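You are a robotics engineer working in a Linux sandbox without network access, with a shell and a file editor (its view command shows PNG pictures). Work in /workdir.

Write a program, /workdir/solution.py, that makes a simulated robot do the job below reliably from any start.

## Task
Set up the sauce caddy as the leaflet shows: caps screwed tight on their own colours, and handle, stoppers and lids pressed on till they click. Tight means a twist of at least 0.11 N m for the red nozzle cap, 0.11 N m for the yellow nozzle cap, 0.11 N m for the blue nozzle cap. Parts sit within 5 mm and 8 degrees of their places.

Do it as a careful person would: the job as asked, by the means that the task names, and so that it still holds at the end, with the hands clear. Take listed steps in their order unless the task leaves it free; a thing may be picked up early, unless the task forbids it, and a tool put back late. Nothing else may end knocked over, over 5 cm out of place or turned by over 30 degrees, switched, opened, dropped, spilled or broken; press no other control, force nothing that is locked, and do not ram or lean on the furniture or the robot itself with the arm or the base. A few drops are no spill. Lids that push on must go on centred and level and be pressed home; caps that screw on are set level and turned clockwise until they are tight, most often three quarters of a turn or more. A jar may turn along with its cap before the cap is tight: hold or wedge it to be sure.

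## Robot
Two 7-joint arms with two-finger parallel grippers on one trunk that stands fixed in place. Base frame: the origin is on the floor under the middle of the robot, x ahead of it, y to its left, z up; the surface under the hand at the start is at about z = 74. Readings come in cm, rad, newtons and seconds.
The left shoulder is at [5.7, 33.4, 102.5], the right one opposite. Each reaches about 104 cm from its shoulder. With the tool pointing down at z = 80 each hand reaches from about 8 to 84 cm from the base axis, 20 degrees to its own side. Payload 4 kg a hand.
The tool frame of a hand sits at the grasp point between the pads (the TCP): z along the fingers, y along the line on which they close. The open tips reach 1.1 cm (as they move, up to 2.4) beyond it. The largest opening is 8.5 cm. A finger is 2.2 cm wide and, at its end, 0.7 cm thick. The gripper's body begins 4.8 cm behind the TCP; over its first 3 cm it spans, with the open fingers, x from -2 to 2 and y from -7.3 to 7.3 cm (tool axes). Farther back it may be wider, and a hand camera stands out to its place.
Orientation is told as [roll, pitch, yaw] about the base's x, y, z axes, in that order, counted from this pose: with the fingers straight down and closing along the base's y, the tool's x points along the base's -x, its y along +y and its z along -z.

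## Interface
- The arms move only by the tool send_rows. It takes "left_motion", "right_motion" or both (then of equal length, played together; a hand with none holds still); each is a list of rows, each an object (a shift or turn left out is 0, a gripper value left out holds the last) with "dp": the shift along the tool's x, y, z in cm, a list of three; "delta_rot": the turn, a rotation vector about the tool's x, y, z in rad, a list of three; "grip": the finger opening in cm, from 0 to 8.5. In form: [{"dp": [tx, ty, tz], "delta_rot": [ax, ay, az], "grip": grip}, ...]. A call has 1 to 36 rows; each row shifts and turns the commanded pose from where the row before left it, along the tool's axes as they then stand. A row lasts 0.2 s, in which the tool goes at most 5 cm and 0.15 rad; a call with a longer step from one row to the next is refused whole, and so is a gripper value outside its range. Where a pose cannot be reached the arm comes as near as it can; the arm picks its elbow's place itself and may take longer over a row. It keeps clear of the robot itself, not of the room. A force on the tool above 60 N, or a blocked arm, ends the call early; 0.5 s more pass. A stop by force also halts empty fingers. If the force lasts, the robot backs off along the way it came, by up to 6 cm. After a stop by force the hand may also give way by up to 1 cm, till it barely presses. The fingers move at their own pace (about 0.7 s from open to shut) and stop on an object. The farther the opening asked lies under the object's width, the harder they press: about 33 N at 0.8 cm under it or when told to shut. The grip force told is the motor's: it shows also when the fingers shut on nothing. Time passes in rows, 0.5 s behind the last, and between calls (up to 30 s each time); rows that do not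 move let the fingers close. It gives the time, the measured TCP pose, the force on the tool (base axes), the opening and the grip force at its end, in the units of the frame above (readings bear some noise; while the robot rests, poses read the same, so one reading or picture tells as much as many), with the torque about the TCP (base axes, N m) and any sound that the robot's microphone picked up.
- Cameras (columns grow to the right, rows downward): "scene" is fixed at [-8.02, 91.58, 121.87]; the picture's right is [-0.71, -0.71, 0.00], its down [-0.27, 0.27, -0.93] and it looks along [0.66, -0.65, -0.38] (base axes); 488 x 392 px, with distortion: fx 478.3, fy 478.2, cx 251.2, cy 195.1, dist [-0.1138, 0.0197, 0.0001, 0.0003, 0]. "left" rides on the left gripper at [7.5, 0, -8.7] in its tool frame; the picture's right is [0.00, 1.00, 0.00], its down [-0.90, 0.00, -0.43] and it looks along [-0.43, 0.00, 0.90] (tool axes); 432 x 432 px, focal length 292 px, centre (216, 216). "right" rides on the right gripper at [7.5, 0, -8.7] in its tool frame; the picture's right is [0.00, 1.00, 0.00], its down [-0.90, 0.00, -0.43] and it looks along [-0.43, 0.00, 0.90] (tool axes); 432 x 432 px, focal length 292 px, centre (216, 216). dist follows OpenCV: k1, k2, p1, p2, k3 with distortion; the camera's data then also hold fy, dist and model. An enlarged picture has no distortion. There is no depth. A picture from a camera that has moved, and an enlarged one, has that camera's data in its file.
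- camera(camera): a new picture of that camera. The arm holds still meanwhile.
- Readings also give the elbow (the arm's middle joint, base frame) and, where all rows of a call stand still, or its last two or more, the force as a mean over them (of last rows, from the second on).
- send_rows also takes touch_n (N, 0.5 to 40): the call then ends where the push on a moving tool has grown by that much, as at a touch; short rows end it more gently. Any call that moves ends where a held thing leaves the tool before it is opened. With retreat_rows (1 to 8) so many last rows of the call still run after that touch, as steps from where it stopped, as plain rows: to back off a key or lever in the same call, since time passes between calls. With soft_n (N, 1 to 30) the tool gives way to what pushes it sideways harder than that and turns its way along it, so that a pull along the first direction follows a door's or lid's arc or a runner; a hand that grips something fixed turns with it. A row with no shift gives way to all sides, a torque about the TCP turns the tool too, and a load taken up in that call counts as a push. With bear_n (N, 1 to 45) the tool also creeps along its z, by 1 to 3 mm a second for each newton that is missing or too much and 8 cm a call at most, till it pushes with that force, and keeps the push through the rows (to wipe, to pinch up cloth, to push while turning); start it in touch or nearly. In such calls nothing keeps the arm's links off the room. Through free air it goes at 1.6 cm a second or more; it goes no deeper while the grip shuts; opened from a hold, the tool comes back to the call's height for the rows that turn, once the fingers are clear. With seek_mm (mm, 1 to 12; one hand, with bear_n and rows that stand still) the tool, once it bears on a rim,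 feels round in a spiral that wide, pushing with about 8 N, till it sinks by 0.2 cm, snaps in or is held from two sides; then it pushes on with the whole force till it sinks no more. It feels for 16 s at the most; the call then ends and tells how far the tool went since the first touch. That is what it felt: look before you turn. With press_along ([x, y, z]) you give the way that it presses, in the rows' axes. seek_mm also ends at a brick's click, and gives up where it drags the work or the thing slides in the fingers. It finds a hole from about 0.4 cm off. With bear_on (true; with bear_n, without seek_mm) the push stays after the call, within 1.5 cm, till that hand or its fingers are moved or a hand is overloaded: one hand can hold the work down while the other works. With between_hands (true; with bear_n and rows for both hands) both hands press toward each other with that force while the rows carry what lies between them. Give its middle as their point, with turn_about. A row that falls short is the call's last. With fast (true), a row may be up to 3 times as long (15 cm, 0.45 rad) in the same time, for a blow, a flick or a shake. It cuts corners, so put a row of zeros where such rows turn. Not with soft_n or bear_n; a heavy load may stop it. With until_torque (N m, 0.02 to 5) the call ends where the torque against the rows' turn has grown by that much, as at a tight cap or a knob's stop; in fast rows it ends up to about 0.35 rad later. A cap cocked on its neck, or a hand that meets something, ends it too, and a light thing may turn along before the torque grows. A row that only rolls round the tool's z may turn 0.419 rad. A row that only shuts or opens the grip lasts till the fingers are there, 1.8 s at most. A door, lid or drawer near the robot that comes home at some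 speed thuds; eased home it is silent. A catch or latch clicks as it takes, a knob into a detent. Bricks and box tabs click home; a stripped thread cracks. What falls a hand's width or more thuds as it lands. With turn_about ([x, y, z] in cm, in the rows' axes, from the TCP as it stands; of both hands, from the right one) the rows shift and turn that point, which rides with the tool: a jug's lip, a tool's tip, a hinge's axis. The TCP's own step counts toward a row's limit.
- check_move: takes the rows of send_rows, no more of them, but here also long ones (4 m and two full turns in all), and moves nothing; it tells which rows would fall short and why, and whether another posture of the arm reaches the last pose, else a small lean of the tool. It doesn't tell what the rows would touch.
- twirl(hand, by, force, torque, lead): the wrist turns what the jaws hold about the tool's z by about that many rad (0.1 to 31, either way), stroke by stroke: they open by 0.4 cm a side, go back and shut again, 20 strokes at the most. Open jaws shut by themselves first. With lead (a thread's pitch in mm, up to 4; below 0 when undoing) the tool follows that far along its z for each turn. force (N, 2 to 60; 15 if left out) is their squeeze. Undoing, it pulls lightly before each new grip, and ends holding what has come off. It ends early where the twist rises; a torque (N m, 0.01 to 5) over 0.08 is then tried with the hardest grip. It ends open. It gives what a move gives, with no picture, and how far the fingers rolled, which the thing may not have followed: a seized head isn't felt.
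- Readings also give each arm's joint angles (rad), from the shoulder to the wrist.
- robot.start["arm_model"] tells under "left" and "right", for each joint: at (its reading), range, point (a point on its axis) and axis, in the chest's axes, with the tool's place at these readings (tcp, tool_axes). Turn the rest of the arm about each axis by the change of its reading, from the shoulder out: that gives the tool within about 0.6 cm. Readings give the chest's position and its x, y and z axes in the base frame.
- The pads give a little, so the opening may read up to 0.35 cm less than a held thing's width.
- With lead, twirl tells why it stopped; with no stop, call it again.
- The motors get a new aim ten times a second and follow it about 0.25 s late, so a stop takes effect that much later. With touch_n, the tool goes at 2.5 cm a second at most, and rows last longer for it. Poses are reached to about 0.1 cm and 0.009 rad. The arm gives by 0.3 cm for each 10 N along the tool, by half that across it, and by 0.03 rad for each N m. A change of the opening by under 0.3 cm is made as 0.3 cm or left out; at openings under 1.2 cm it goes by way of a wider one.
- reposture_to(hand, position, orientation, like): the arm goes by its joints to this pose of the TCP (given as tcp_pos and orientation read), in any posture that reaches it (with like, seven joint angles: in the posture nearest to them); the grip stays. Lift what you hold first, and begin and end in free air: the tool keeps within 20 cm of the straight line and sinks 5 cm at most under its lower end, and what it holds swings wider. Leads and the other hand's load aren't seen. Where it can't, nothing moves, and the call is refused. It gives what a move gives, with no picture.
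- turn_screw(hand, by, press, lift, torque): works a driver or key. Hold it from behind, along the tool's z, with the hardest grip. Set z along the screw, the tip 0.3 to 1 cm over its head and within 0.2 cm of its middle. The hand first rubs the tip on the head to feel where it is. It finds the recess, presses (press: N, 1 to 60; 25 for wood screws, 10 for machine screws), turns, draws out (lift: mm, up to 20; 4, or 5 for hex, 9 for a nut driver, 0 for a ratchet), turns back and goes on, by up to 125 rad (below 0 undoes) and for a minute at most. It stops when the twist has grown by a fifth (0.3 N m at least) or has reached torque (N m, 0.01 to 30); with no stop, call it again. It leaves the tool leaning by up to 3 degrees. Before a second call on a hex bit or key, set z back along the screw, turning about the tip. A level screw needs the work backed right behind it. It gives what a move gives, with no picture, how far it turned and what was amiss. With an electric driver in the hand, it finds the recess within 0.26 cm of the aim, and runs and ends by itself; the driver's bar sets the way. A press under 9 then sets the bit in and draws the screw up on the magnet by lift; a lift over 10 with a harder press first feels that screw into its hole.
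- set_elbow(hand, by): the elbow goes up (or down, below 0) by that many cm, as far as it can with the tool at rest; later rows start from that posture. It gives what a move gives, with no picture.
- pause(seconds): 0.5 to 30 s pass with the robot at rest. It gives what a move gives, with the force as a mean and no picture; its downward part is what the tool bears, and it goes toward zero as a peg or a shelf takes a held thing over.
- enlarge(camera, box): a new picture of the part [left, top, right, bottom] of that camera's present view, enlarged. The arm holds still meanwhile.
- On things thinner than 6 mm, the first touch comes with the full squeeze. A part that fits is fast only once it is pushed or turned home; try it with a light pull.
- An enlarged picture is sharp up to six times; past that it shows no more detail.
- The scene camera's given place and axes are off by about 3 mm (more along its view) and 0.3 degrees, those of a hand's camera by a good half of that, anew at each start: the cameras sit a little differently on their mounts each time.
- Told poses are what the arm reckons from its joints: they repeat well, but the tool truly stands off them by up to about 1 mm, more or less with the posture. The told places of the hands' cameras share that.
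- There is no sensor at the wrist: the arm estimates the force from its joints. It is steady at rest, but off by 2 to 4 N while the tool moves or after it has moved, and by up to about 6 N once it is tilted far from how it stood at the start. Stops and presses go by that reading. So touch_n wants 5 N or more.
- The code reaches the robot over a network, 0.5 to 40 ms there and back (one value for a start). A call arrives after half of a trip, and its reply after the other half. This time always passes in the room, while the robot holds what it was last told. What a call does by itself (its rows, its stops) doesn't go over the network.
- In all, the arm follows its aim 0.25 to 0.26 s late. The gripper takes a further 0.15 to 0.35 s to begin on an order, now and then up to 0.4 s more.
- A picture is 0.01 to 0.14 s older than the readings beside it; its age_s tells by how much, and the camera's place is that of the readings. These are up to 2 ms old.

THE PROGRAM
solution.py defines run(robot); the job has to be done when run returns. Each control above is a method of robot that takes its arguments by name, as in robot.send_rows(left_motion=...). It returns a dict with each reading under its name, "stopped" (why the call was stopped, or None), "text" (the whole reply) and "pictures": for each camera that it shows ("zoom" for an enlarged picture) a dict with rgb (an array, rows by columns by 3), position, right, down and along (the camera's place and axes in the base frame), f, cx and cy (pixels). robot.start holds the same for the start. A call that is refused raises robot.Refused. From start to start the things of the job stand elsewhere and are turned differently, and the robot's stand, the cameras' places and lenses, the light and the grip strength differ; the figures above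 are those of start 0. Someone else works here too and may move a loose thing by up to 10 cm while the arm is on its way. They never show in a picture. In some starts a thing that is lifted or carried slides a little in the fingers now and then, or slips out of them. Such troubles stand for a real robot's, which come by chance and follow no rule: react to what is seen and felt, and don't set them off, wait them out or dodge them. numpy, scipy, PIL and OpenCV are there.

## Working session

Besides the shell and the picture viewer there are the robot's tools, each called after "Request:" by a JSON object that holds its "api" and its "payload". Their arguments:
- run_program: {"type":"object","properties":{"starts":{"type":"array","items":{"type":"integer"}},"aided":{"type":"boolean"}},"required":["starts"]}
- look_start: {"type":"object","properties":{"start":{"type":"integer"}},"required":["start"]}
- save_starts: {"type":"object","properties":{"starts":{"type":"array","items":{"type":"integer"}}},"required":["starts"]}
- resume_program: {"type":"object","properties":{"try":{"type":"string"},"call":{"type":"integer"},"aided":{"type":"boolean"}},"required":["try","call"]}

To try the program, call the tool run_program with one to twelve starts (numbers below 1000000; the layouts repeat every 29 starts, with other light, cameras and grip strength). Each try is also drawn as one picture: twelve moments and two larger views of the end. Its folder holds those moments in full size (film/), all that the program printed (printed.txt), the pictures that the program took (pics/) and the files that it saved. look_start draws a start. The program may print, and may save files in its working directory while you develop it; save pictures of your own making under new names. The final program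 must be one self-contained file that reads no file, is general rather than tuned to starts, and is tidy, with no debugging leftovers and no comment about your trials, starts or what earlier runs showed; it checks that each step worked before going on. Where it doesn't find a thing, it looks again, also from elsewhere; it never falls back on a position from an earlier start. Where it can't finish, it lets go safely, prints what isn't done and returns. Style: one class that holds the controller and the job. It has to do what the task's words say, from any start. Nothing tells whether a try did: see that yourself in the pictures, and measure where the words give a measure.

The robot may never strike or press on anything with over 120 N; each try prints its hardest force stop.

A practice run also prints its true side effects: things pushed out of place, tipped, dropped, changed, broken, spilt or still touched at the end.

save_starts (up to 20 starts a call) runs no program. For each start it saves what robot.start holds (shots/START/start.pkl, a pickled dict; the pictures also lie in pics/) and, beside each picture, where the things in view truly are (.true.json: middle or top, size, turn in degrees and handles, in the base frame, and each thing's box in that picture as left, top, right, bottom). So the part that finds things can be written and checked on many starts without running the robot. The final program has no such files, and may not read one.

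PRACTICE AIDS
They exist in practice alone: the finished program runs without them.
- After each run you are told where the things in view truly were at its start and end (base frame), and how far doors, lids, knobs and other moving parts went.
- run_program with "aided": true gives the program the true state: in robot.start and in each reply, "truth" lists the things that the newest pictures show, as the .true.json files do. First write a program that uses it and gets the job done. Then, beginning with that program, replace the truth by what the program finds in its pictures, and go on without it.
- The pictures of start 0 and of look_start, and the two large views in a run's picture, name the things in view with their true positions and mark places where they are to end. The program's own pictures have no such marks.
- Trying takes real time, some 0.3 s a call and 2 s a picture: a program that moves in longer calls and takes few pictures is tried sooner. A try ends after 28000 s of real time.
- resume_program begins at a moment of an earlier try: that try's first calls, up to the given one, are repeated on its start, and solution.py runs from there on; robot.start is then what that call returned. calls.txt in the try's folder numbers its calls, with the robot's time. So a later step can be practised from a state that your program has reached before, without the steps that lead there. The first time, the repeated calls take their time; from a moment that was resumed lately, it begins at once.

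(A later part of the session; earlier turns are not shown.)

Request:
{"api": "run_program", "payload": {"starts": [232,237,241,20,21,22,23,24,25,26,27,28]}}

```text
start 232: the program ran to its end; ended at 1614 s after 1045 calls; force stops 0; side effects: none; picture: runs/029_start232/film.png
truly, at the start (base frame, cm): short orange divider middle [73.5, -6.3, 76.8], turned -78.0 degrees; short orange divider middle [76.5, -21.0, 76.8], turned -78.0 degrees; chilli sauce bottle middle [56.2, 42.6, 80.7], turned 176.0 degrees; peanut sauce bottle middle [58.1, 60.9, 76.5], turned 12.0 degrees; sweet soy sauce bottle middle [52.5, 23.3, 80.7], turned -32.0 degrees; green topping jar middle [52.4, -8.6, 78.2], turned -112.0 degrees; pink topping jar middle [64.5, -17.3, 78.2], turned -157.0 degrees; steel pepper shaker middle [66.8, -27.1, 79.2], turned 90.0 degrees; black carrying handle middle [69.6, -14.8, 81.0], turned -78.0 degrees; red nozzle cap middle [40.1, 10.7, 76.6], turned -121.0 degrees; red tip stopper middle [50.1, 4.8, 75.8], turned -8.0 degrees; yellow nozzle cap middle [43.7, 18.1, 76.9], turned 10.0 degrees; yellow tip stopper middle [50.0, 49.7, 75.8], turned 8.0 degrees; blue nozzle cap middle [43.6, 33.6, 76.9], turned 74.0 degrees; blue tip stopper middle [65.0, 41.9, 75.8], turned -81.0 degrees; green jar lid middle [54.9, -34.4, 75.4], turned -40.0 degrees
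truly, at the end (base frame, cm): short orange divider middle [60.2, 7.2, 77.2], turned 11.0 degrees; short orange divider middle [59.0, 13.1, 77.2], turned 11.0 degrees; chilli sauce bottle middle [61.4, 16.5, 81.1], turned -168.0 degrees; peanut sauce bottle middle [62.8, 10.8, 81.1], turned -71.0 degrees; sweet soy sauce bottle middle [63.8, 4.9, 81.1], turned -135.0 degrees; green topping jar middle [55.5, 15.8, 78.6], turned -103.0 degrees; pink topping jar middle [57.7, 3.4, 78.6], turned -108.0 degrees; steel pepper shaker middle [56.7, 9.7, 79.6], turned 68.0 degrees; black carrying handle middle [59.6, 10.2, 81.4], turned -79.0 degrees; red nozzle cap middle [61.4, 16.5, 88.0], turned 164.0 degrees; red tip stopper middle [61.4, 16.5, 89.7], turned -138.0 degrees; yellow nozzle cap middle [62.8, 10.8, 88.0], turned -12.0 degrees; yellow tip stopper middle [62.8, 10.8, 89.7], turned 95.0 degrees; blue nozzle cap middle [63.8, 4.9, 88.0], turned 147.0 degrees; blue tip stopper middle [63.8, 4.9, 89.7], turned 142.0 degrees; green jar lid middle [55.5, 15.8, 81.7], turned 9.0 degrees
Setback: the fingers missed the yellow stopper.
Setback: the pink jar slipped out of the hand.
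Setback: the pink jar slipped out of the hand.
The caddy is set up.

start 237: the program ran to its end; ended at 1476 s after 997 calls; force stops 0; side effects: none; picture: runs/029_start237/film.png
truly, at the start (base frame, cm): short orange divider middle [68.3, -17.7, 76.8], turned -91.0 degrees; short orange divider middle [68.1, -32.7, 76.8], turned -91.0 degrees; chilli sauce bottle middle [69.2, 27.6, 80.7], turned -165.0 degrees; peanut sauce bottle middle [81.6, 37.2, 76.3], turned 86.0 degrees; sweet soy sauce bottle middle [63.6, 19.3, 80.7], turned -14.0 degrees; green topping jar middle [69.6, 4.1, 78.2], turned -81.0 degrees; pink topping jar middle [52.5, -40.1, 78.2], turned 0.0 degrees; steel pepper shaker middle [41.5, -32.3, 79.2], turned 158.0 degrees; black carrying handle middle [62.7, -25.1, 81.0], turned -91.0 degrees; red nozzle cap middle [46.5, 42.5, 76.9], turned -69.0 degrees; red tip stopper middle [44.9, 14.0, 75.8], turned -177.0 degrees; yellow nozzle cap middle [46.3, 2.3, 76.9], turned -79.0 degrees; yellow tip stopper middle [40.1, 39.6, 75.0], turned -94.0 degrees; blue nozzle cap middle [41.2, 19.5, 76.9], turned -75.0 degrees; blue tip stopper middle [62.2, 41.9, 75.8], turned 123.0 degrees; green jar lid middle [57.3, -30.2, 75.6], turned -54.0 degrees
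truly, at the end (base frame, cm): short orange divider middle [58.4, -1.4, 77.2], turned 178.0 degrees; short orange divider middle [58.6, 4.6, 77.2], turned -2.0 degrees; chilli sauce bottle middle [61.6, 7.5, 81.1], turned -174.0 degrees; peanut sauce bottle middle [61.6, 1.5, 81.1], turned 24.0 degrees; sweet soy sauce bottle middle [61.3, -4.5, 81.1], turned -116.0 degrees; green topping jar middle [55.7, 7.9, 78.6], turned -104.0 degrees; pink topping jar middle [55.4, -4.4, 78.6], turned -31.0 degrees; steel pepper shaker middle [55.5, 1.8, 79.6], turned 51.0 degrees; black carrying handle middle [58.5, 1.6, 81.4], turned 88.0 degrees; red nozzle cap middle [61.6, 7.5, 88.0], turned 124.0 degrees; red tip stopper middle [61.6, 7.5, 89.7], turned 55.0 degrees; yellow nozzle cap middle [61.6, 1.5, 88.0], turned -107.0 degrees; yellow tip stopper middle [61.6, 1.5, 89.7], turned -52.0 degrees; blue nozzle cap middle [61.3, -4.5, 88.0], turned -165.0 degrees; blue tip stopper middle [61.3, -4.5, 89.7], turned 175.0 degrees; green jar lid middle [55.7, 7.9, 81.7], turned 65.0 degrees
Setback: the green jar slipped out of the hand.
The caddy is set up.

start 241: the program ran to its end; ended at 3597 s after 2131 calls; force stops 0; side effects: caddy yellow bottle on the floor; picture: runs/029_start241/film.png
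truly, at the start (base frame, cm): short orange divider middle [71.3, -27.2, 76.8], turned -86.0 degrees; short orange divider middle [72.3, -42.1, 76.8], turned -86.0 degrees; chilli sauce bottle middle [63.4, 17.2, 80.7], turned 153.0 degrees; peanut sauce bottle middle [42.9, 21.8, 80.7], turned -28.0 degrees; sweet soy sauce bottle middle [51.0, 4.5, 80.7], turned -171.0 degrees; green topping jar middle [53.6, -29.2, 78.2], turned 19.0 degrees; pink topping jar middle [45.5, -45.4, 78.2], turned -171.0 degrees; steel pepper shaker middle [60.3, -48.5, 79.2], turned -178.0 degrees; black carrying handle middle [66.3, -35.0, 81.0], turned -86.0 degrees; red nozzle cap middle [42.6, 14.0, 76.9], turned -166.0 degrees; red tip stopper middle [71.2, -1.5, 75.8], turned -47.0 degrees; yellow nozzle cap middle [44.2, -10.4, 76.9], turned 69.0 degrees; yellow tip stopper middle [43.8, 27.6, 75.8], turned 4.0 degrees; blue nozzle cap middle [42.9, 6.3, 76.9], turned 76.0 degrees; blue tip stopper middle [59.9, 34.7, 74.8], turned -176.0 degrees; green jar lid middle [44.4, -37.3, 75.6], turned 165.0 degrees
truly, at the end (base frame, cm): short orange divider middle [60.1, -11.8, 77.2], turned 3.0 degrees; short orange divider middle [59.7, -5.7, 77.2], turned 3.0 degrees; chilli sauce bottle middle [62.5, -2.6, 81.1], turned -149.0 degrees; sweet soy sauce bottle middle [63.2, -14.6, 81.1], turned 48.0 degrees; green topping jar middle [56.4, -2.9, 78.6], turned 53.0 degrees; pink topping jar middle [57.4, -15.0, 78.6], turned -43.0 degrees; steel pepper shaker middle [56.9, -8.9, 79.6], turned 171.0 degrees; black carrying handle middle [59.9, -8.8, 81.4], turned -87.0 degrees; red nozzle cap middle [62.5, -2.6, 88.0], turned 44.0 degrees; red tip stopper middle [62.5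, -2.6, 89.7], turned -48.0 degrees; yellow nozzle cap middle [44.3, -10.4, 76.9], turned 69.0 degrees; yellow tip stopper middle [43.8, 27.6, 75.8], turned 4.0 degrees; blue nozzle cap middle [63.2, -14.6, 88.0], turned 174.0 degrees; blue tip stopper middle [63.2, -14.6, 89.7], turned -3.0 degrees; green jar lid middle [56.4, -2.9, 81.7], turned -119.0 degrees; pink jar lid middle [57.4, -15.0, 81.7], turned 113.0 degrees
Setback: the left divider slipped out of the hand.
Setback: the peanut bottle slipped out of the hand.
Setback: the peanut bottle is nowhere to be seen.
Setback: the peanut bottle is nowhere to be seen.
Setback: the peanut bottle is nowhere to be seen.
Setback: the peanut bottle is nowhere to be seen.
Setback: the peanut bottle is nowhere to be seen.
Setback: the peanut bottle is nowhere to be seen.
Setback: the chilli bottle slipped out of the hand.
Setback: the peanut bottle is nowhere to be seen.
Setback: the peanut bottle is nowhere to be seen.
Setback: the peanut bottle is nowhere to be seen.
Setback: the peanut bottle is nowhere to be seen.
Setback: the peanut bottle is nowhere to be seen.
Setback: the peanut bottle is nowhere to be seen.
Setback: the peanut bottle is nowhere to be seen.
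Not done: peanut bottle, yellow cap, yellow stopper.

start 20: the program ran to its end; ended at 1380 s after 924 calls; force stops 0; side effects: none; picture: runs/029_start20/film.png
truly, at the start (base frame, cm): short orange divider middle [65.9, -31.7, 76.8], turned -91.0 degrees; short orange divider middle [65.5, -46.7, 76.8], turned -91.0 degrees; chilli sauce bottle middle [55.3, 19.0, 80.7], turned -167.0 degrees; peanut sauce bottle middle [46.7, 12.6, 80.7], turned -126.0 degrees; sweet soy sauce bottle middle [65.4, 6.8, 80.7], turned 90.0 degrees; green topping jar middle [41.0, -15.3, 78.2], turned 44.0 degrees; pink topping jar middle [35.8, -30.7, 77.8], turned 119.0 degrees; steel pepper shaker middle [38.1, -46.8, 79.2], turned -149.0 degrees; black carrying handle middle [60.2, -39.1, 81.0], turned -91.0 degrees; red nozzle cap middle [62.9, 20.6, 76.9], turned -21.0 degrees; red tip stopper middle [43.7, 5.5, 75.8], turned 157.0 degrees; yellow nozzle cap middle [54.0, 9.7, 76.9], turned -127.0 degrees; yellow tip stopper middle [55.6, 31.0, 74.8], turned 180.0 degrees; blue nozzle cap middle [37.8, 1.8, 76.7], turned -78.0 degrees; blue tip stopper middle [44.0, 25.3, 75.8], turned -59.0 degrees; green jar lid middle [51.2, -41.1, 75.6], turned 157.0 degrees
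truly, at the end (base frame, cm): short orange divider middle [56.1, -15.4, 77.2], turned -1.0 degrees; short orange divider middle [56.2, -9.4, 77.2], turned -1.0 degrees; chilli sauce bottle middle [59.4, -6.5, 81.1], turned -122.0 degrees; peanut sauce bottle middle [59.2, -12.4, 81.1], turned 169.0 degrees; sweet soy sauce bottle middle [58.9, -18.5, 81.1], turned -36.0 degrees; green topping jar middle [53.2, -6.2, 78.6], turned 45.0 degrees; pink topping jar middle [52.9, -18.7, 78.6], turned -57.0 degrees; steel pepper shaker middle [53.1, -12.1, 79.6], turned 115.0 degrees; black carrying handle middle [56.1, -12.4, 81.4], turned 89.0 degrees; red nozzle cap middle [59.4, -6.5, 88.0], turned 176.0 degrees; red tip stopper middle [59.4, -6.5, 89.7], turned -175.0 degrees; yellow nozzle cap middle [59.2, -12.4, 88.0], turned 77.0 degrees; yellow tip stopper middle [59.2, -12.4, 89.7], turned -138.0 degrees; blue nozzle cap middle [58.9, -18.5, 88.0], turned -34.0 degrees; blue tip stopper middle [58.9, -18.5, 89.7], turned 149.0 degrees; green jar lid middle [53.2, -6.2, 81.7], turned -161.0 degrees
Setback: the yellow stopper slipped out of the hand.
The caddy is set up.

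start 21: the program ran to its end; ended at 249 s after 179 calls; force stops 0; side effects: caddy handle is still touched; picture: runs/029_start21/film.png
truly, at the start (base frame, cm): short orange divider middle [80.2, -10.3, 76.8], turned -76.0 degrees; short orange divider middle [83.8, -24.9, 76.8], turned -76.0 degrees; chilli sauce bottle middle [49.7, 39.9, 80.7], turned -176.0 degrees; peanut sauce bottle middle [69.3, 41.7, 80.7], turned 92.0 degrees; sweet soy sauce bottle middle [65.2, 29.6, 80.7], turned 133.0 degrees; green topping jar middle [58.3, -19.8, 78.2], turned 34.0 degrees; pink topping jar middle [71.4, -28.0, 78.2], turned -73.0 degrees; steel pepper shaker middle [70.0, -35.8, 79.2], turned 33.0 degrees; black carrying handle middle [76.6, -18.9, 81.0], turned -76.0 degrees; red nozzle cap middle [42.8, 23.9, 76.9], turned -98.0 degrees; red tip stopper middle [74.3, 16.8, 75.8], turned 66.0 degrees; yellow nozzle cap middle [54.5, 19.3, 76.9], turned -53.0 degrees; yellow tip stopper middle [44.2, 11.7, 75.0], turned -102.0 degrees; blue nozzle cap middle [41.9, 38.2, 76.9], turned 108.0 degrees; blue tip stopper middle [57.5, 46.6, 75.8], turned -136.0 degrees; green jar lid middle [61.9, -38.4, 75.6], turned 169.0 degrees
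truly, at the end (base frame, cm): short orange divider middle [66.1, 2.6, 77.2], turned 14.0 degrees; short orange divider middle [64.7, 8.4, 77.2], turned -166.0 degrees; chilli sauce bottle middle [49.7, 39.9, 80.7], turned -176.0 degrees; peanut sauce bottle middle [69.3, 41.7, 80.7], turned 92.0 degrees; sweet soy sauce bottle middle [65.2, 29.6, 80.7], turned 133.0 degrees; green topping jar middle [58.3, -19.8, 78.2], turned 34.0 degrees; pink topping jar middle [71.4, -28.0, 78.2], turned -73.0 degrees; steel pepper shaker middle [70.0, -35.8, 79.2], turned 33.0 degrees; black carrying handle middle [75.1, -19.5, 108.3], turned -80.0 degrees; red nozzle cap middle [42.8, 23.9, 76.9], turned -98.0 degrees; red tip stopper middle [74.3, 16.8, 75.8], turned 66.0 degrees; yellow nozzle cap middle [54.5, 19.3, 76.9], turned -53.0 degrees; yellow tip stopper middle [44.2, 11.7, 75.0], turned -102.0 degrees; blue nozzle cap middle [41.9, 38.2, 76.9], turned 108.0 degrees; blue tip stopper middle [57.5, 46.6, 75.8], turned -136.0 degrees; green jar lid middle [61.9, -38.4, 75.6], turned 169.0 degrees
Setback: the handle slipped out of the hand.
Setback: it found no way there; nothing moved.
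Setback: the left hand cannot take the handle over.
Setback: the left hand cannot take the handle over.
Setback: the left hand cannot take the handle over.
Setback: the hands cannot be freed.
Setback: list index out of range.
Not done: handle, peanut bottle, chilli bottle, soy bottle, yellow cap, red cap, blue cap, yellow stopper, red stopper, blue stopper, shaker, green jar, pink jar, green lid, pink lid.

start 22: the program ran to its end; ended at 1785 s after 1145 calls; force stops 0; side effects: none; picture: runs/029_start22/film.png
truly, at the start (base frame, cm): short orange divider middle [63.6, -23.6, 76.8], turned -96.0 degrees; short orange divider middle [62.0, -38.5, 76.8], turned -96.0 degrees; chilli sauce bottle middle [79.9, 20.1, 76.4], turned 83.0 degrees; peanut sauce bottle middle [70.0, 33.8, 80.7], turned 141.0 degrees; sweet soy sauce bottle middle [43.7, 6.6, 80.7], turned 174.0 degrees; green topping jar middle [40.5, -25.5, 78.2], turned 179.0 degrees; pink topping jar middle [52.5, -29.1, 78.2], turned -75.0 degrees; steel pepper shaker middle [52.1, -44.2, 79.2], turned 85.0 degrees; black carrying handle middle [57.3, -30.5, 81.0], turned -96.0 degrees; red nozzle cap middle [48.9, 27.7, 76.9], turned 164.0 degrees; red tip stopper middle [67.4, 1.5, 75.8], turned -3.0 degrees; yellow nozzle cap middle [65.1, 8.4, 76.9], turned 172.0 degrees; yellow tip stopper middle [41.9, 26.0, 75.8], turned 29.0 degrees; blue nozzle cap middle [55.8, 37.7, 76.9], turned 179.0 degrees; blue tip stopper middle [41.4, 22.2, 75.8], turned -91.0 degrees; green jar lid middle [36.6, -37.1, 75.6], turned 31.0 degrees
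truly, at the end (base frame, cm): short orange divider middle [55.0, -6.6, 77.2], turned 174.0 degrees; short orange divider middle [55.7, -0.7, 77.2], turned -6.0 degrees; chilli sauce bottle middle [59.0, 2.0, 81.1], turned -152.0 degrees; peanut sauce bottle middle [58.5, -4.1, 81.1], turned 151.0 degrees; sweet soy sauce bottle middle [57.7, -10.2, 81.1], turned 28.0 degrees; green topping jar middle [53.1, 2.8, 78.6], turned -143.0 degrees; pink topping jar middle [51.7, -9.5, 78.6], turned 57.0 degrees; steel pepper shaker middle [52.3, -3.3, 79.6], turned -114.0 degrees; black carrying handle middle [55.4, -3.7, 81.4], turned 84.0 degrees; red nozzle cap middle [59.0, 2.0, 88.0], turned -27.0 degrees; red tip stopper middle [59.0, 2.0, 89.7], turned -74.0 degrees; yellow nozzle cap middle [58.5, -4.1, 88.0], turned -23.0 degrees; yellow tip stopper middle [58.5, -4.1, 89.7], turned -166.0 degrees; blue nozzle cap middle [57.7, -10.2, 88.0], turned 40.0 degrees; blue tip stopper middle [57.7, -10.2, 89.7], turned 169.0 degrees; green jar lid middle [53.1, 2.8, 81.7], turned 167.0 degrees
Setback: it found no way there; nothing moved.
Setback: it found no way there; nothing moved.
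Setback: the chilli bottle slipped out of the hand.
Setback: the shaker slipped out of the hand.
The caddy is set up.

start 23: the program ran to its end; ended at 1461 s after 972 calls; force stops 0; side effects: none; picture: runs/029_start23/film.png
truly, at the start (base frame, cm): short orange divider middle [53.2, -35.2, 76.8], turned -95.0 degrees; short orange divider middle [51.9, -50.1, 76.8], turned -95.0 degrees; chilli sauce bottle middle [57.9, 8.2, 80.7], turned -20.0 degrees; peanut sauce bottle middle [58.0, 17.3, 80.7], turned -115.0 degrees; sweet soy sauce bottle middle [46.5, 2.0, 80.7], turned -67.0 degrees; green topping jar middle [31.8, -3.8, 78.2], turned -93.0 degrees; pink topping jar middle [27.6, -46.9, 78.2], turned -102.0 degrees; steel pepper shaker middle [34.4, -63.7, 76.3], turned 171.0 degrees; black carrying handle middle [47.1, -42.1, 81.0], turned -95.0 degrees; red nozzle cap middle [50.5, 12.5, 76.9], turned 122.0 degrees; red tip stopper middle [30.9, -22.0, 75.8], turned 72.0 degrees; yellow nozzle cap middle [56.4, -11.8, 76.9], turned 113.0 degrees; yellow tip stopper middle [29.7, 10.6, 75.8], turned 5.0 degrees; blue nozzle cap middle [31.6, 29.2, 76.5], turned -124.0 degrees; blue tip stopper middle [54.9, 27.0, 74.8], turned 178.0 degrees; green jar lid middle [41.1, -41.0, 75.6], turned -86.0 degrees
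truly, at the end (base frame, cm): short orange divider middle [44.4, -18.3, 77.2], turned -5.0 degrees; short orange divider middle [44.9, -12.3, 77.2], turned -5.0 degrees; chilli sauce bottle middle [48.2, -9.6, 81.1], turned -81.0 degrees; peanut sauce bottle middle [47.7, -15.5, 81.1], turned 55.0 degrees; sweet soy sauce bottle middle [47.2, -21.5, 81.1], turned -143.0 degrees; green topping jar middle [42.3, -8.9, 78.6], turned 9.0 degrees; pink topping jar middle [41.2, -21.2, 78.6], turned -173.0 degrees; steel pepper shaker middle [41.6, -14.9, 79.6], turned 150.0 degrees; black carrying handle middle [44.6, -15.3, 81.4], turned 85.0 degrees; red nozzle cap middle [48.2, -9.6, 88.0], turned 25.0 degrees; red tip stopper middle [48.2, -9.6, 89.7], turned -57.0 degrees; yellow nozzle cap middle [47.7, -15.5, 88.0], turned -35.0 degrees; yellow tip stopper middle [47.7, -15.5, 89.7], turned -9.0 degrees; blue nozzle cap middle [47.2, -21.5, 88.0], turned 19.0 degrees; blue tip stopper middle [47.2, -21.5, 89.7], turned -64.0 degrees; green jar lid middle [42.3, -8.9, 81.7], turned 4.0 degrees
The caddy is set up.

start 24: the program ran to its end; ended at 1342 s after 886 calls; force stops 0; side effects: none; picture: runs/029_start24/film.png
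truly, at the start (base frame, cm): short orange divider middle [55.1, -20.6, 76.8], turned -87.0 degrees; short orange divider middle [55.9, -35.6, 76.8], turned -87.0 degrees; chilli sauce bottle middle [64.9, 38.2, 76.3], turned -83.0 degrees; peanut sauce bottle middle [38.8, 28.1, 80.7], turned 5.0 degrees; sweet soy sauce bottle middle [48.9, 14.2, 80.7], turned 23.0 degrees; green topping jar middle [36.9, -17.3, 78.2], turned 152.0 degrees; pink topping jar middle [37.5, -36.3, 78.2], turned -87.0 degrees; steel pepper shaker middle [50.3, -43.4, 79.2], turned 85.0 degrees; black carrying handle middle [50.0, -28.4, 81.0], turned -87.0 degrees; red nozzle cap middle [27.6, 21.0, 76.9], turned 11.0 degrees; red tip stopper middle [36.0, 16.4, 75.8], turned 92.0 degrees; yellow nozzle cap middle [27.8, 5.5, 76.9], turned 88.0 degrees; yellow tip stopper middle [31.1, 34.8, 75.8], turned -90.0 degrees; blue nozzle cap middle [26.0, 37.6, 76.9], turned 14.0 degrees; blue tip stopper middle [54.9, 23.4, 75.8], turned 20.0 degrees; green jar lid middle [35.2, -45.7, 75.4], turned 74.0 degrees
truly, at the end (base frame, cm): short orange divider middle [43.9, -5.1, 77.2], turned -177.0 degrees; short orange divider middle [43.6, 0.9, 77.2], turned 3.0 degrees; chilli sauce bottle middle [46.5, 4.0, 81.1], turned 66.0 degrees; peanut sauce bottle middle [46.8, -2.0, 81.1], turned 26.0 degrees; sweet soy sauce bottle middle [47.0, -8.0, 81.1], turned -95.0 degrees; green topping jar middle [40.3, 3.8, 78.6], turned -159.0 degrees; pink topping jar middle [41.0, -8.3, 78.6], turned -170.0 degrees; steel pepper shaker middle [40.7, -2.3, 79.6], turned 71.0 degrees; black carrying handle middle [43.7, -2.1, 81.4], turned 93.0 degrees; red nozzle cap middle [46.5, 4.0,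 88.0], turned -50.0 degrees; red tip stopper middle [46.5, 4.0, 89.7], turned 117.0 degrees; yellow nozzle cap middle [46.8, -2.0, 88.0], turned -56.0 degrees; yellow tip stopper middle [46.8, -2.0, 89.7], turned -24.0 degrees; blue nozzle cap middle [47.0, -8.0, 88.0], turned -146.0 degrees; blue tip stopper middle [47.0, -8.0, 89.7], turned 118.0 degrees; green jar lid middle [40.3, 3.8, 81.7], turned 146.0 degrees
The caddy is set up.

start 25: the program ran to its end; ended at 1169 s after 788 calls; force stops 0; side effects: none; picture: runs/029_start25/film.png
truly, at the start (base frame, cm): short orange divider middle [70.3, -23.0, 76.8], turned -93.0 degrees; short orange divider middle [69.6, -38.0, 76.8], turned -93.0 degrees; chilli sauce bottle middle [84.7, 30.7, 76.4], turned -94.0 degrees; peanut sauce bottle middle [51.0, 37.6, 80.7], turned -44.0 degrees; sweet soy sauce bottle middle [73.0, 18.2, 80.7], turned -136.0 degrees; green topping jar middle [59.2, -17.7, 78.2], turned 163.0 degrees; pink topping jar middle [59.9, -29.4, 78.2], turned 96.0 degrees; steel pepper shaker middle [55.7, -37.5, 79.2], turned -114.0 degrees; black carrying handle middle [64.5, -30.2, 81.0], turned -93.0 degrees; red nozzle cap middle [59.4, 40.0, 76.6], turned 12.0 degrees; red tip stopper middle [70.6, -2.2, 75.8], turned 143.0 degrees; yellow nozzle cap middle [46.6, -2.0, 76.9], turned 61.0 degrees; yellow tip stopper middle [70.3, 27.7, 75.8], turned 78.0 degrees; blue nozzle cap middle [42.0, 6.4, 76.5], turned -159.0 degrees; blue tip stopper middle [43.6, 24.1, 75.0], turned 59.0 degrees; green jar lid middle [43.2, -34.3, 75.6], turned -25.0 degrees
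truly, at the end (base frame, cm): short orange divider middle [60.7, -6.4, 77.2], turned -3.0 degrees; short orange divider middle [61.0, -0.4, 77.2], turned -3.0 degrees; chilli sauce bottle middle [58.2, 13.9, 77.1], turned -122.0 degrees; peanut sauce bottle middle [63.9, -3.5, 81.1], turned -96.0 degrees; sweet soy sauce bottle middle [73.0, 18.2, 80.7], turned -136.0 degrees; green topping jar middle [59.2, -17.7, 78.2], turned 163.0 degrees; pink topping jar middle [59.9, -29.4, 78.2], turned 96.0 degrees; steel pepper shaker middle [55.7, -37.5, 79.2], turned -114.0 degrees; black carrying handle middle [60.8, -3.4, 81.4], turned 87.0 degrees; red nozzle cap middle [59.4, 40.0, 76.6], turned 12.0 degrees; red tip stopper middle [70.6, -2.2, 75.8], turned 143.0 degrees; yellow nozzle cap middle [46.6, -2.0, 76.9], turned 61.0 degrees; yellow tip stopper middle [70.3, 27.7, 75.8], turned 78.0 degrees; blue nozzle cap middle [42.0, 6.4, 76.5], turned -159.0 degrees; blue tip stopper middle [43.6, 24.1, 75.0], turned 59.0 degrees; green jar lid middle [43.2, -34.3, 75.6], turned -25.0 degrees
Setback: it found no way there; nothing moved.
Setback: it found no way there; nothing moved.
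Setback: it found no way there; nothing moved.
Setback: it found no way there; nothing moved.
Setback: it found no way there; nothing moved.
Setback: it found no way there; nothing moved.
Setback: it found no way there; nothing moved.
Setback: the left hand met something on its way.
Setback: the left hand met something on its way.
Setback: the left hand met something on its way.
Setback: the hands cannot be freed.
Not done: chilli bottle, soy bottle, yellow cap, red cap, blue cap, yellow stopper, red stopper, blue stopper, shaker, green jar, pink jar, green lid, pink lid.

start 26: the program ran to its end; ended at 1606 s after 1065 calls; force stops 0; side effects: none; picture: runs/029_start26/film.png
truly, at the start (base frame, cm): short orange divider middle [68.0, -30.5, 76.8], turned -96.0 degrees; short orange divider middle [66.4, -45.4, 76.8], turned -96.0 degrees; chilli sauce bottle middle [44.3, 6.3, 80.7], turned -87.0 degrees; peanut sauce bottle middle [67.6, 28.3, 80.7], turned -17.0 degrees; sweet soy sauce bottle middle [71.0, 6.1, 80.7], turned -124.0 degrees; green topping jar middle [48.2, -6.4, 78.2], turned 17.0 degrees; pink topping jar middle [60.4, -51.2, 78.2], turned 52.0 degrees; steel pepper shaker middle [52.5, -45.2, 79.2], turned -134.0 degrees; black carrying handle middle [61.7, -37.4, 81.0], turned -96.0 degrees; red nozzle cap middle [49.9, 29.7, 76.9], turned -84.0 degrees; red tip stopper middle [69.3, -18.8, 75.8], turned -68.0 degrees; yellow nozzle cap middle [45.2, -19.6, 76.9], turned 91.0 degrees; yellow tip stopper middle [68.5, 14.4, 75.8], turned 141.0 degrees; blue nozzle cap middle [58.5, 28.7, 76.9], turned 76.0 degrees; blue tip stopper middle [77.3, 20.8, 75.0], turned 57.0 degrees; green jar lid middle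 [39.0, -34.5, 75.5], turned -20.0 degrees
truly, at the end (base frame, cm): chilli sauce bottle middle [63.3, -4.6, 81.1], turned -165.0 degrees; peanut sauce bottle middle [62.9, -10.5, 81.1], turned 18.0 degrees; sweet soy sauce bottle middle [62.2, -16.7, 81.1], turned -21.0 degrees; green topping jar middle [57.4, -3.8, 78.6], turned 82.0 degrees; pink topping jar middle [56.2, -15.9, 78.6], turned -167.0 degrees; steel pepper shaker middle [56.8, -9.9, 79.6], turned -39.0 degrees; black carrying handle middle [59.7, -10.3, 81.4], turned 84.0 degrees; red nozzle cap middle [63.3, -4.6, 88.0], turned -59.0 degrees; red tip stopper middle [63.3, -4.6, 89.7], turned -107.0 degrees; yellow nozzle cap middle [62.9, -10.5, 88.0], turned 88.0 degrees; yellow tip stopper middle [62.9, -10.5, 89.7], turned 177.0 degrees; blue nozzle cap middle [62.2, -16.7, 88.0], turned -159.0 degrees; blue tip stopper middle [62.2, -16.7, 89.7], turned 113.0 degrees; green jar lid middle [57.4, -3.8, 81.7], turned 121.0 degrees; pink jar lid middle [56.2, -15.9, 81.7], turned -69.0 degrees; chicken dumpling pack middle [39.2, -75.3, 76.0], turned -93.0 degrees
Setback: the fingers missed the blue cap.
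Setback: the fingers met something at the blue stopper.
Setback: the left arm fell short of a pose.
The caddy is set up.

start 27: the program ran to its end; ended at 2004 s after 1360 calls; force stops 0; side effects: none; picture: runs/029_start27/film.png
truly, at the start (base frame, cm): short orange divider middle [63.9, -20.2, 76.8], turned -91.0 degrees; short orange divider middle [63.7, -35.2, 76.8], turned -91.0 degrees; chilli sauce bottle middle [38.4, 48.8, 76.3], turned 4.0 degrees; peanut sauce bottle middle [60.8, 28.3, 80.7], turned 78.0 degrees; sweet soy sauce bottle middle [54.6, 14.7, 80.7], turned 128.0 degrees; green topping jar middle [50.5, -14.5, 78.2], turned 6.0 degrees; pink topping jar middle [52.6, -28.5, 78.2], turned -52.0 degrees; steel pepper shaker middle [42.9, -34.1, 79.2], turned -27.0 degrees; black carrying handle middle [58.3, -27.6, 81.0], turned -91.0 degrees; red nozzle cap middle [37.6, 28.2, 76.9], turned 1.0 degrees; red tip stopper middle [41.6, 2.4, 75.8], turned -5.0 degrees; yellow nozzle cap middle [46.6, 20.7, 76.9], turned 51.0 degrees; yellow tip stopper middle [47.3, 27.6, 75.8], turned 19.0 degrees; blue nozzle cap middle [35.9, 40.8, 76.5], turned -28.0 degrees; blue tip stopper middle [48.5, 33.5, 75.8], turned -71.0 degrees; green jar lid middle [37.1, -6.2, 75.6], turned 129.0 degrees
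truly, at the end (base frame, cm): short orange divider middle [53.8, -4.0, 77.2], turned 179.0 degrees; short orange divider middle [53.9, 2.0, 77.2], turned -1.0 degrees; chilli sauce bottle middle [56.9, 4.8, 81.1], turned 72.0 degrees; peanut sauce bottle middle [57.1, -1.2, 81.1], turned 9.0 degrees; sweet soy sauce bottle middle [56.8, -7.1, 81.1], turned -99.0 degrees; green topping jar middle [51.0, 5.1, 78.6], turned 71.0 degrees; pink topping jar middle [50.8, -7.2, 78.6], turned 86.0 degrees; steel pepper shaker middle [50.8, -0.9, 79.6], turned 47.0 degrees; black carrying handle middle [53.9, -1.0, 81.4], turned 89.0 degrees; red tip stopper middle [56.9, 4.8, 89.7], turned 137.0 degrees; yellow nozzle cap middle [57.1, -1.2, 88.0], turned 173.0 degrees; yellow tip stopper middle [57.1, -1.2, 89.7], turned 51.0 degrees; blue nozzle cap middle [56.8, -7.1, 88.0], turned -6.0 degrees; blue tip stopper middle [56.8, -7.1, 89.7], turned -113.0 degrees; green jar lid middle [51.0, 5.1, 81.7], turned 175.0 degrees; pink jar lid middle [50.8, -7.2, 81.7], turned -56.0 degrees
Setback: the chilli bottle could not be brought to its place.
Setback: the chilli bottle could not be brought to its place.
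The caddy is set up.

start 28: the program ran to its end; ended at 1426 s after 934 calls; force stops 0; side effects: none; picture: runs/029_start28/film.png
truly, at the start (base frame, cm): short orange divider middle [65.3, -27.2, 76.8], turned -90.0 degrees; short orange divider middle [65.3, -42.2, 76.8], turned -90.0 degrees; chilli sauce bottle middle [78.0, 21.7, 76.4], turned 92.0 degrees; peanut sauce bottle middle [37.5, 25.4, 80.7], turned -95.0 degrees; sweet soy sauce bottle middle [45.3, 7.9, 80.7], turned -44.0 degrees; green topping jar middle [39.9, -15.1, 78.2], turned -10.0 degrees; pink topping jar middle [38.3, -24.5, 78.2], turned -77.0 degrees; steel pepper shaker middle [50.2, -47.9, 79.2], turned 104.0 degrees; black carrying handle middle [59.8, -34.8, 81.0], turned -90.0 degrees; red nozzle cap middle [58.0, 21.5, 76.9], turned 74.0 degrees; red tip stopper middle [39.4, 10.0, 75.8], turned -16.0 degrees; yellow nozzle cap middle [64.2, -12.4, 76.9], turned -85.0 degrees; yellow tip stopper middle [61.0, 35.1, 75.0], turned 58.0 degrees; blue nozzle cap middle [45.8, 15.8, 76.9], turned -9.0 degrees; blue tip stopper middle [47.5, 20.3, 75.8], turned -66.0 degrees; green jar lid middle [43.7, -40.3, 75.6], turned 137.0 degrees
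truly, at the end (base frame, cm): short orange divider middle [55.0, -11.3, 77.2], turned 0.0 degrees; short orange divider middle [55.0, -5.2, 77.2], turned 0.0 degrees; chilli sauce bottle middle [58.0, -2.2, 81.1], turned -12.0 degrees; peanut sauce bottle middle [58.0, -8.3, 81.1], turned 77.0 degrees; sweet soy sauce bottle middle [58.1, -14.2, 81.1], turned 148.0 degrees; green topping jar middle [52.0, -2.0, 78.6], turned 177.0 degrees; pink topping jar middle [52.0, -14.4, 78.6], turned 94.0 degrees; steel pepper shaker middle [52.0, -8.3, 79.6], turned -146.0 degrees; black carrying handle middle [55.0, -8.2, 81.4], turned 90.0 degrees; red nozzle cap middle [58.0, -2.2, 88.0], turned 117.0 degrees; red tip stopper middle [58.0, -2.2, 89.7], turned 97.0 degrees; yellow nozzle cap middle [58.0, -8.3, 88.0], turned -90.0 degrees; yellow tip stopper middle [58.0, -8.3, 89.7], turned -32.0 degrees; blue nozzle cap middle [58.1, -14.2, 88.0], turned 65.0 degrees; blue tip stopper middle [58.1, -14.2, 89.7], turned -173.0 degrees; green jar lid middle [52.0, -2.0, 81.7], turned -144.0 degrees
The caddy is set up.
```

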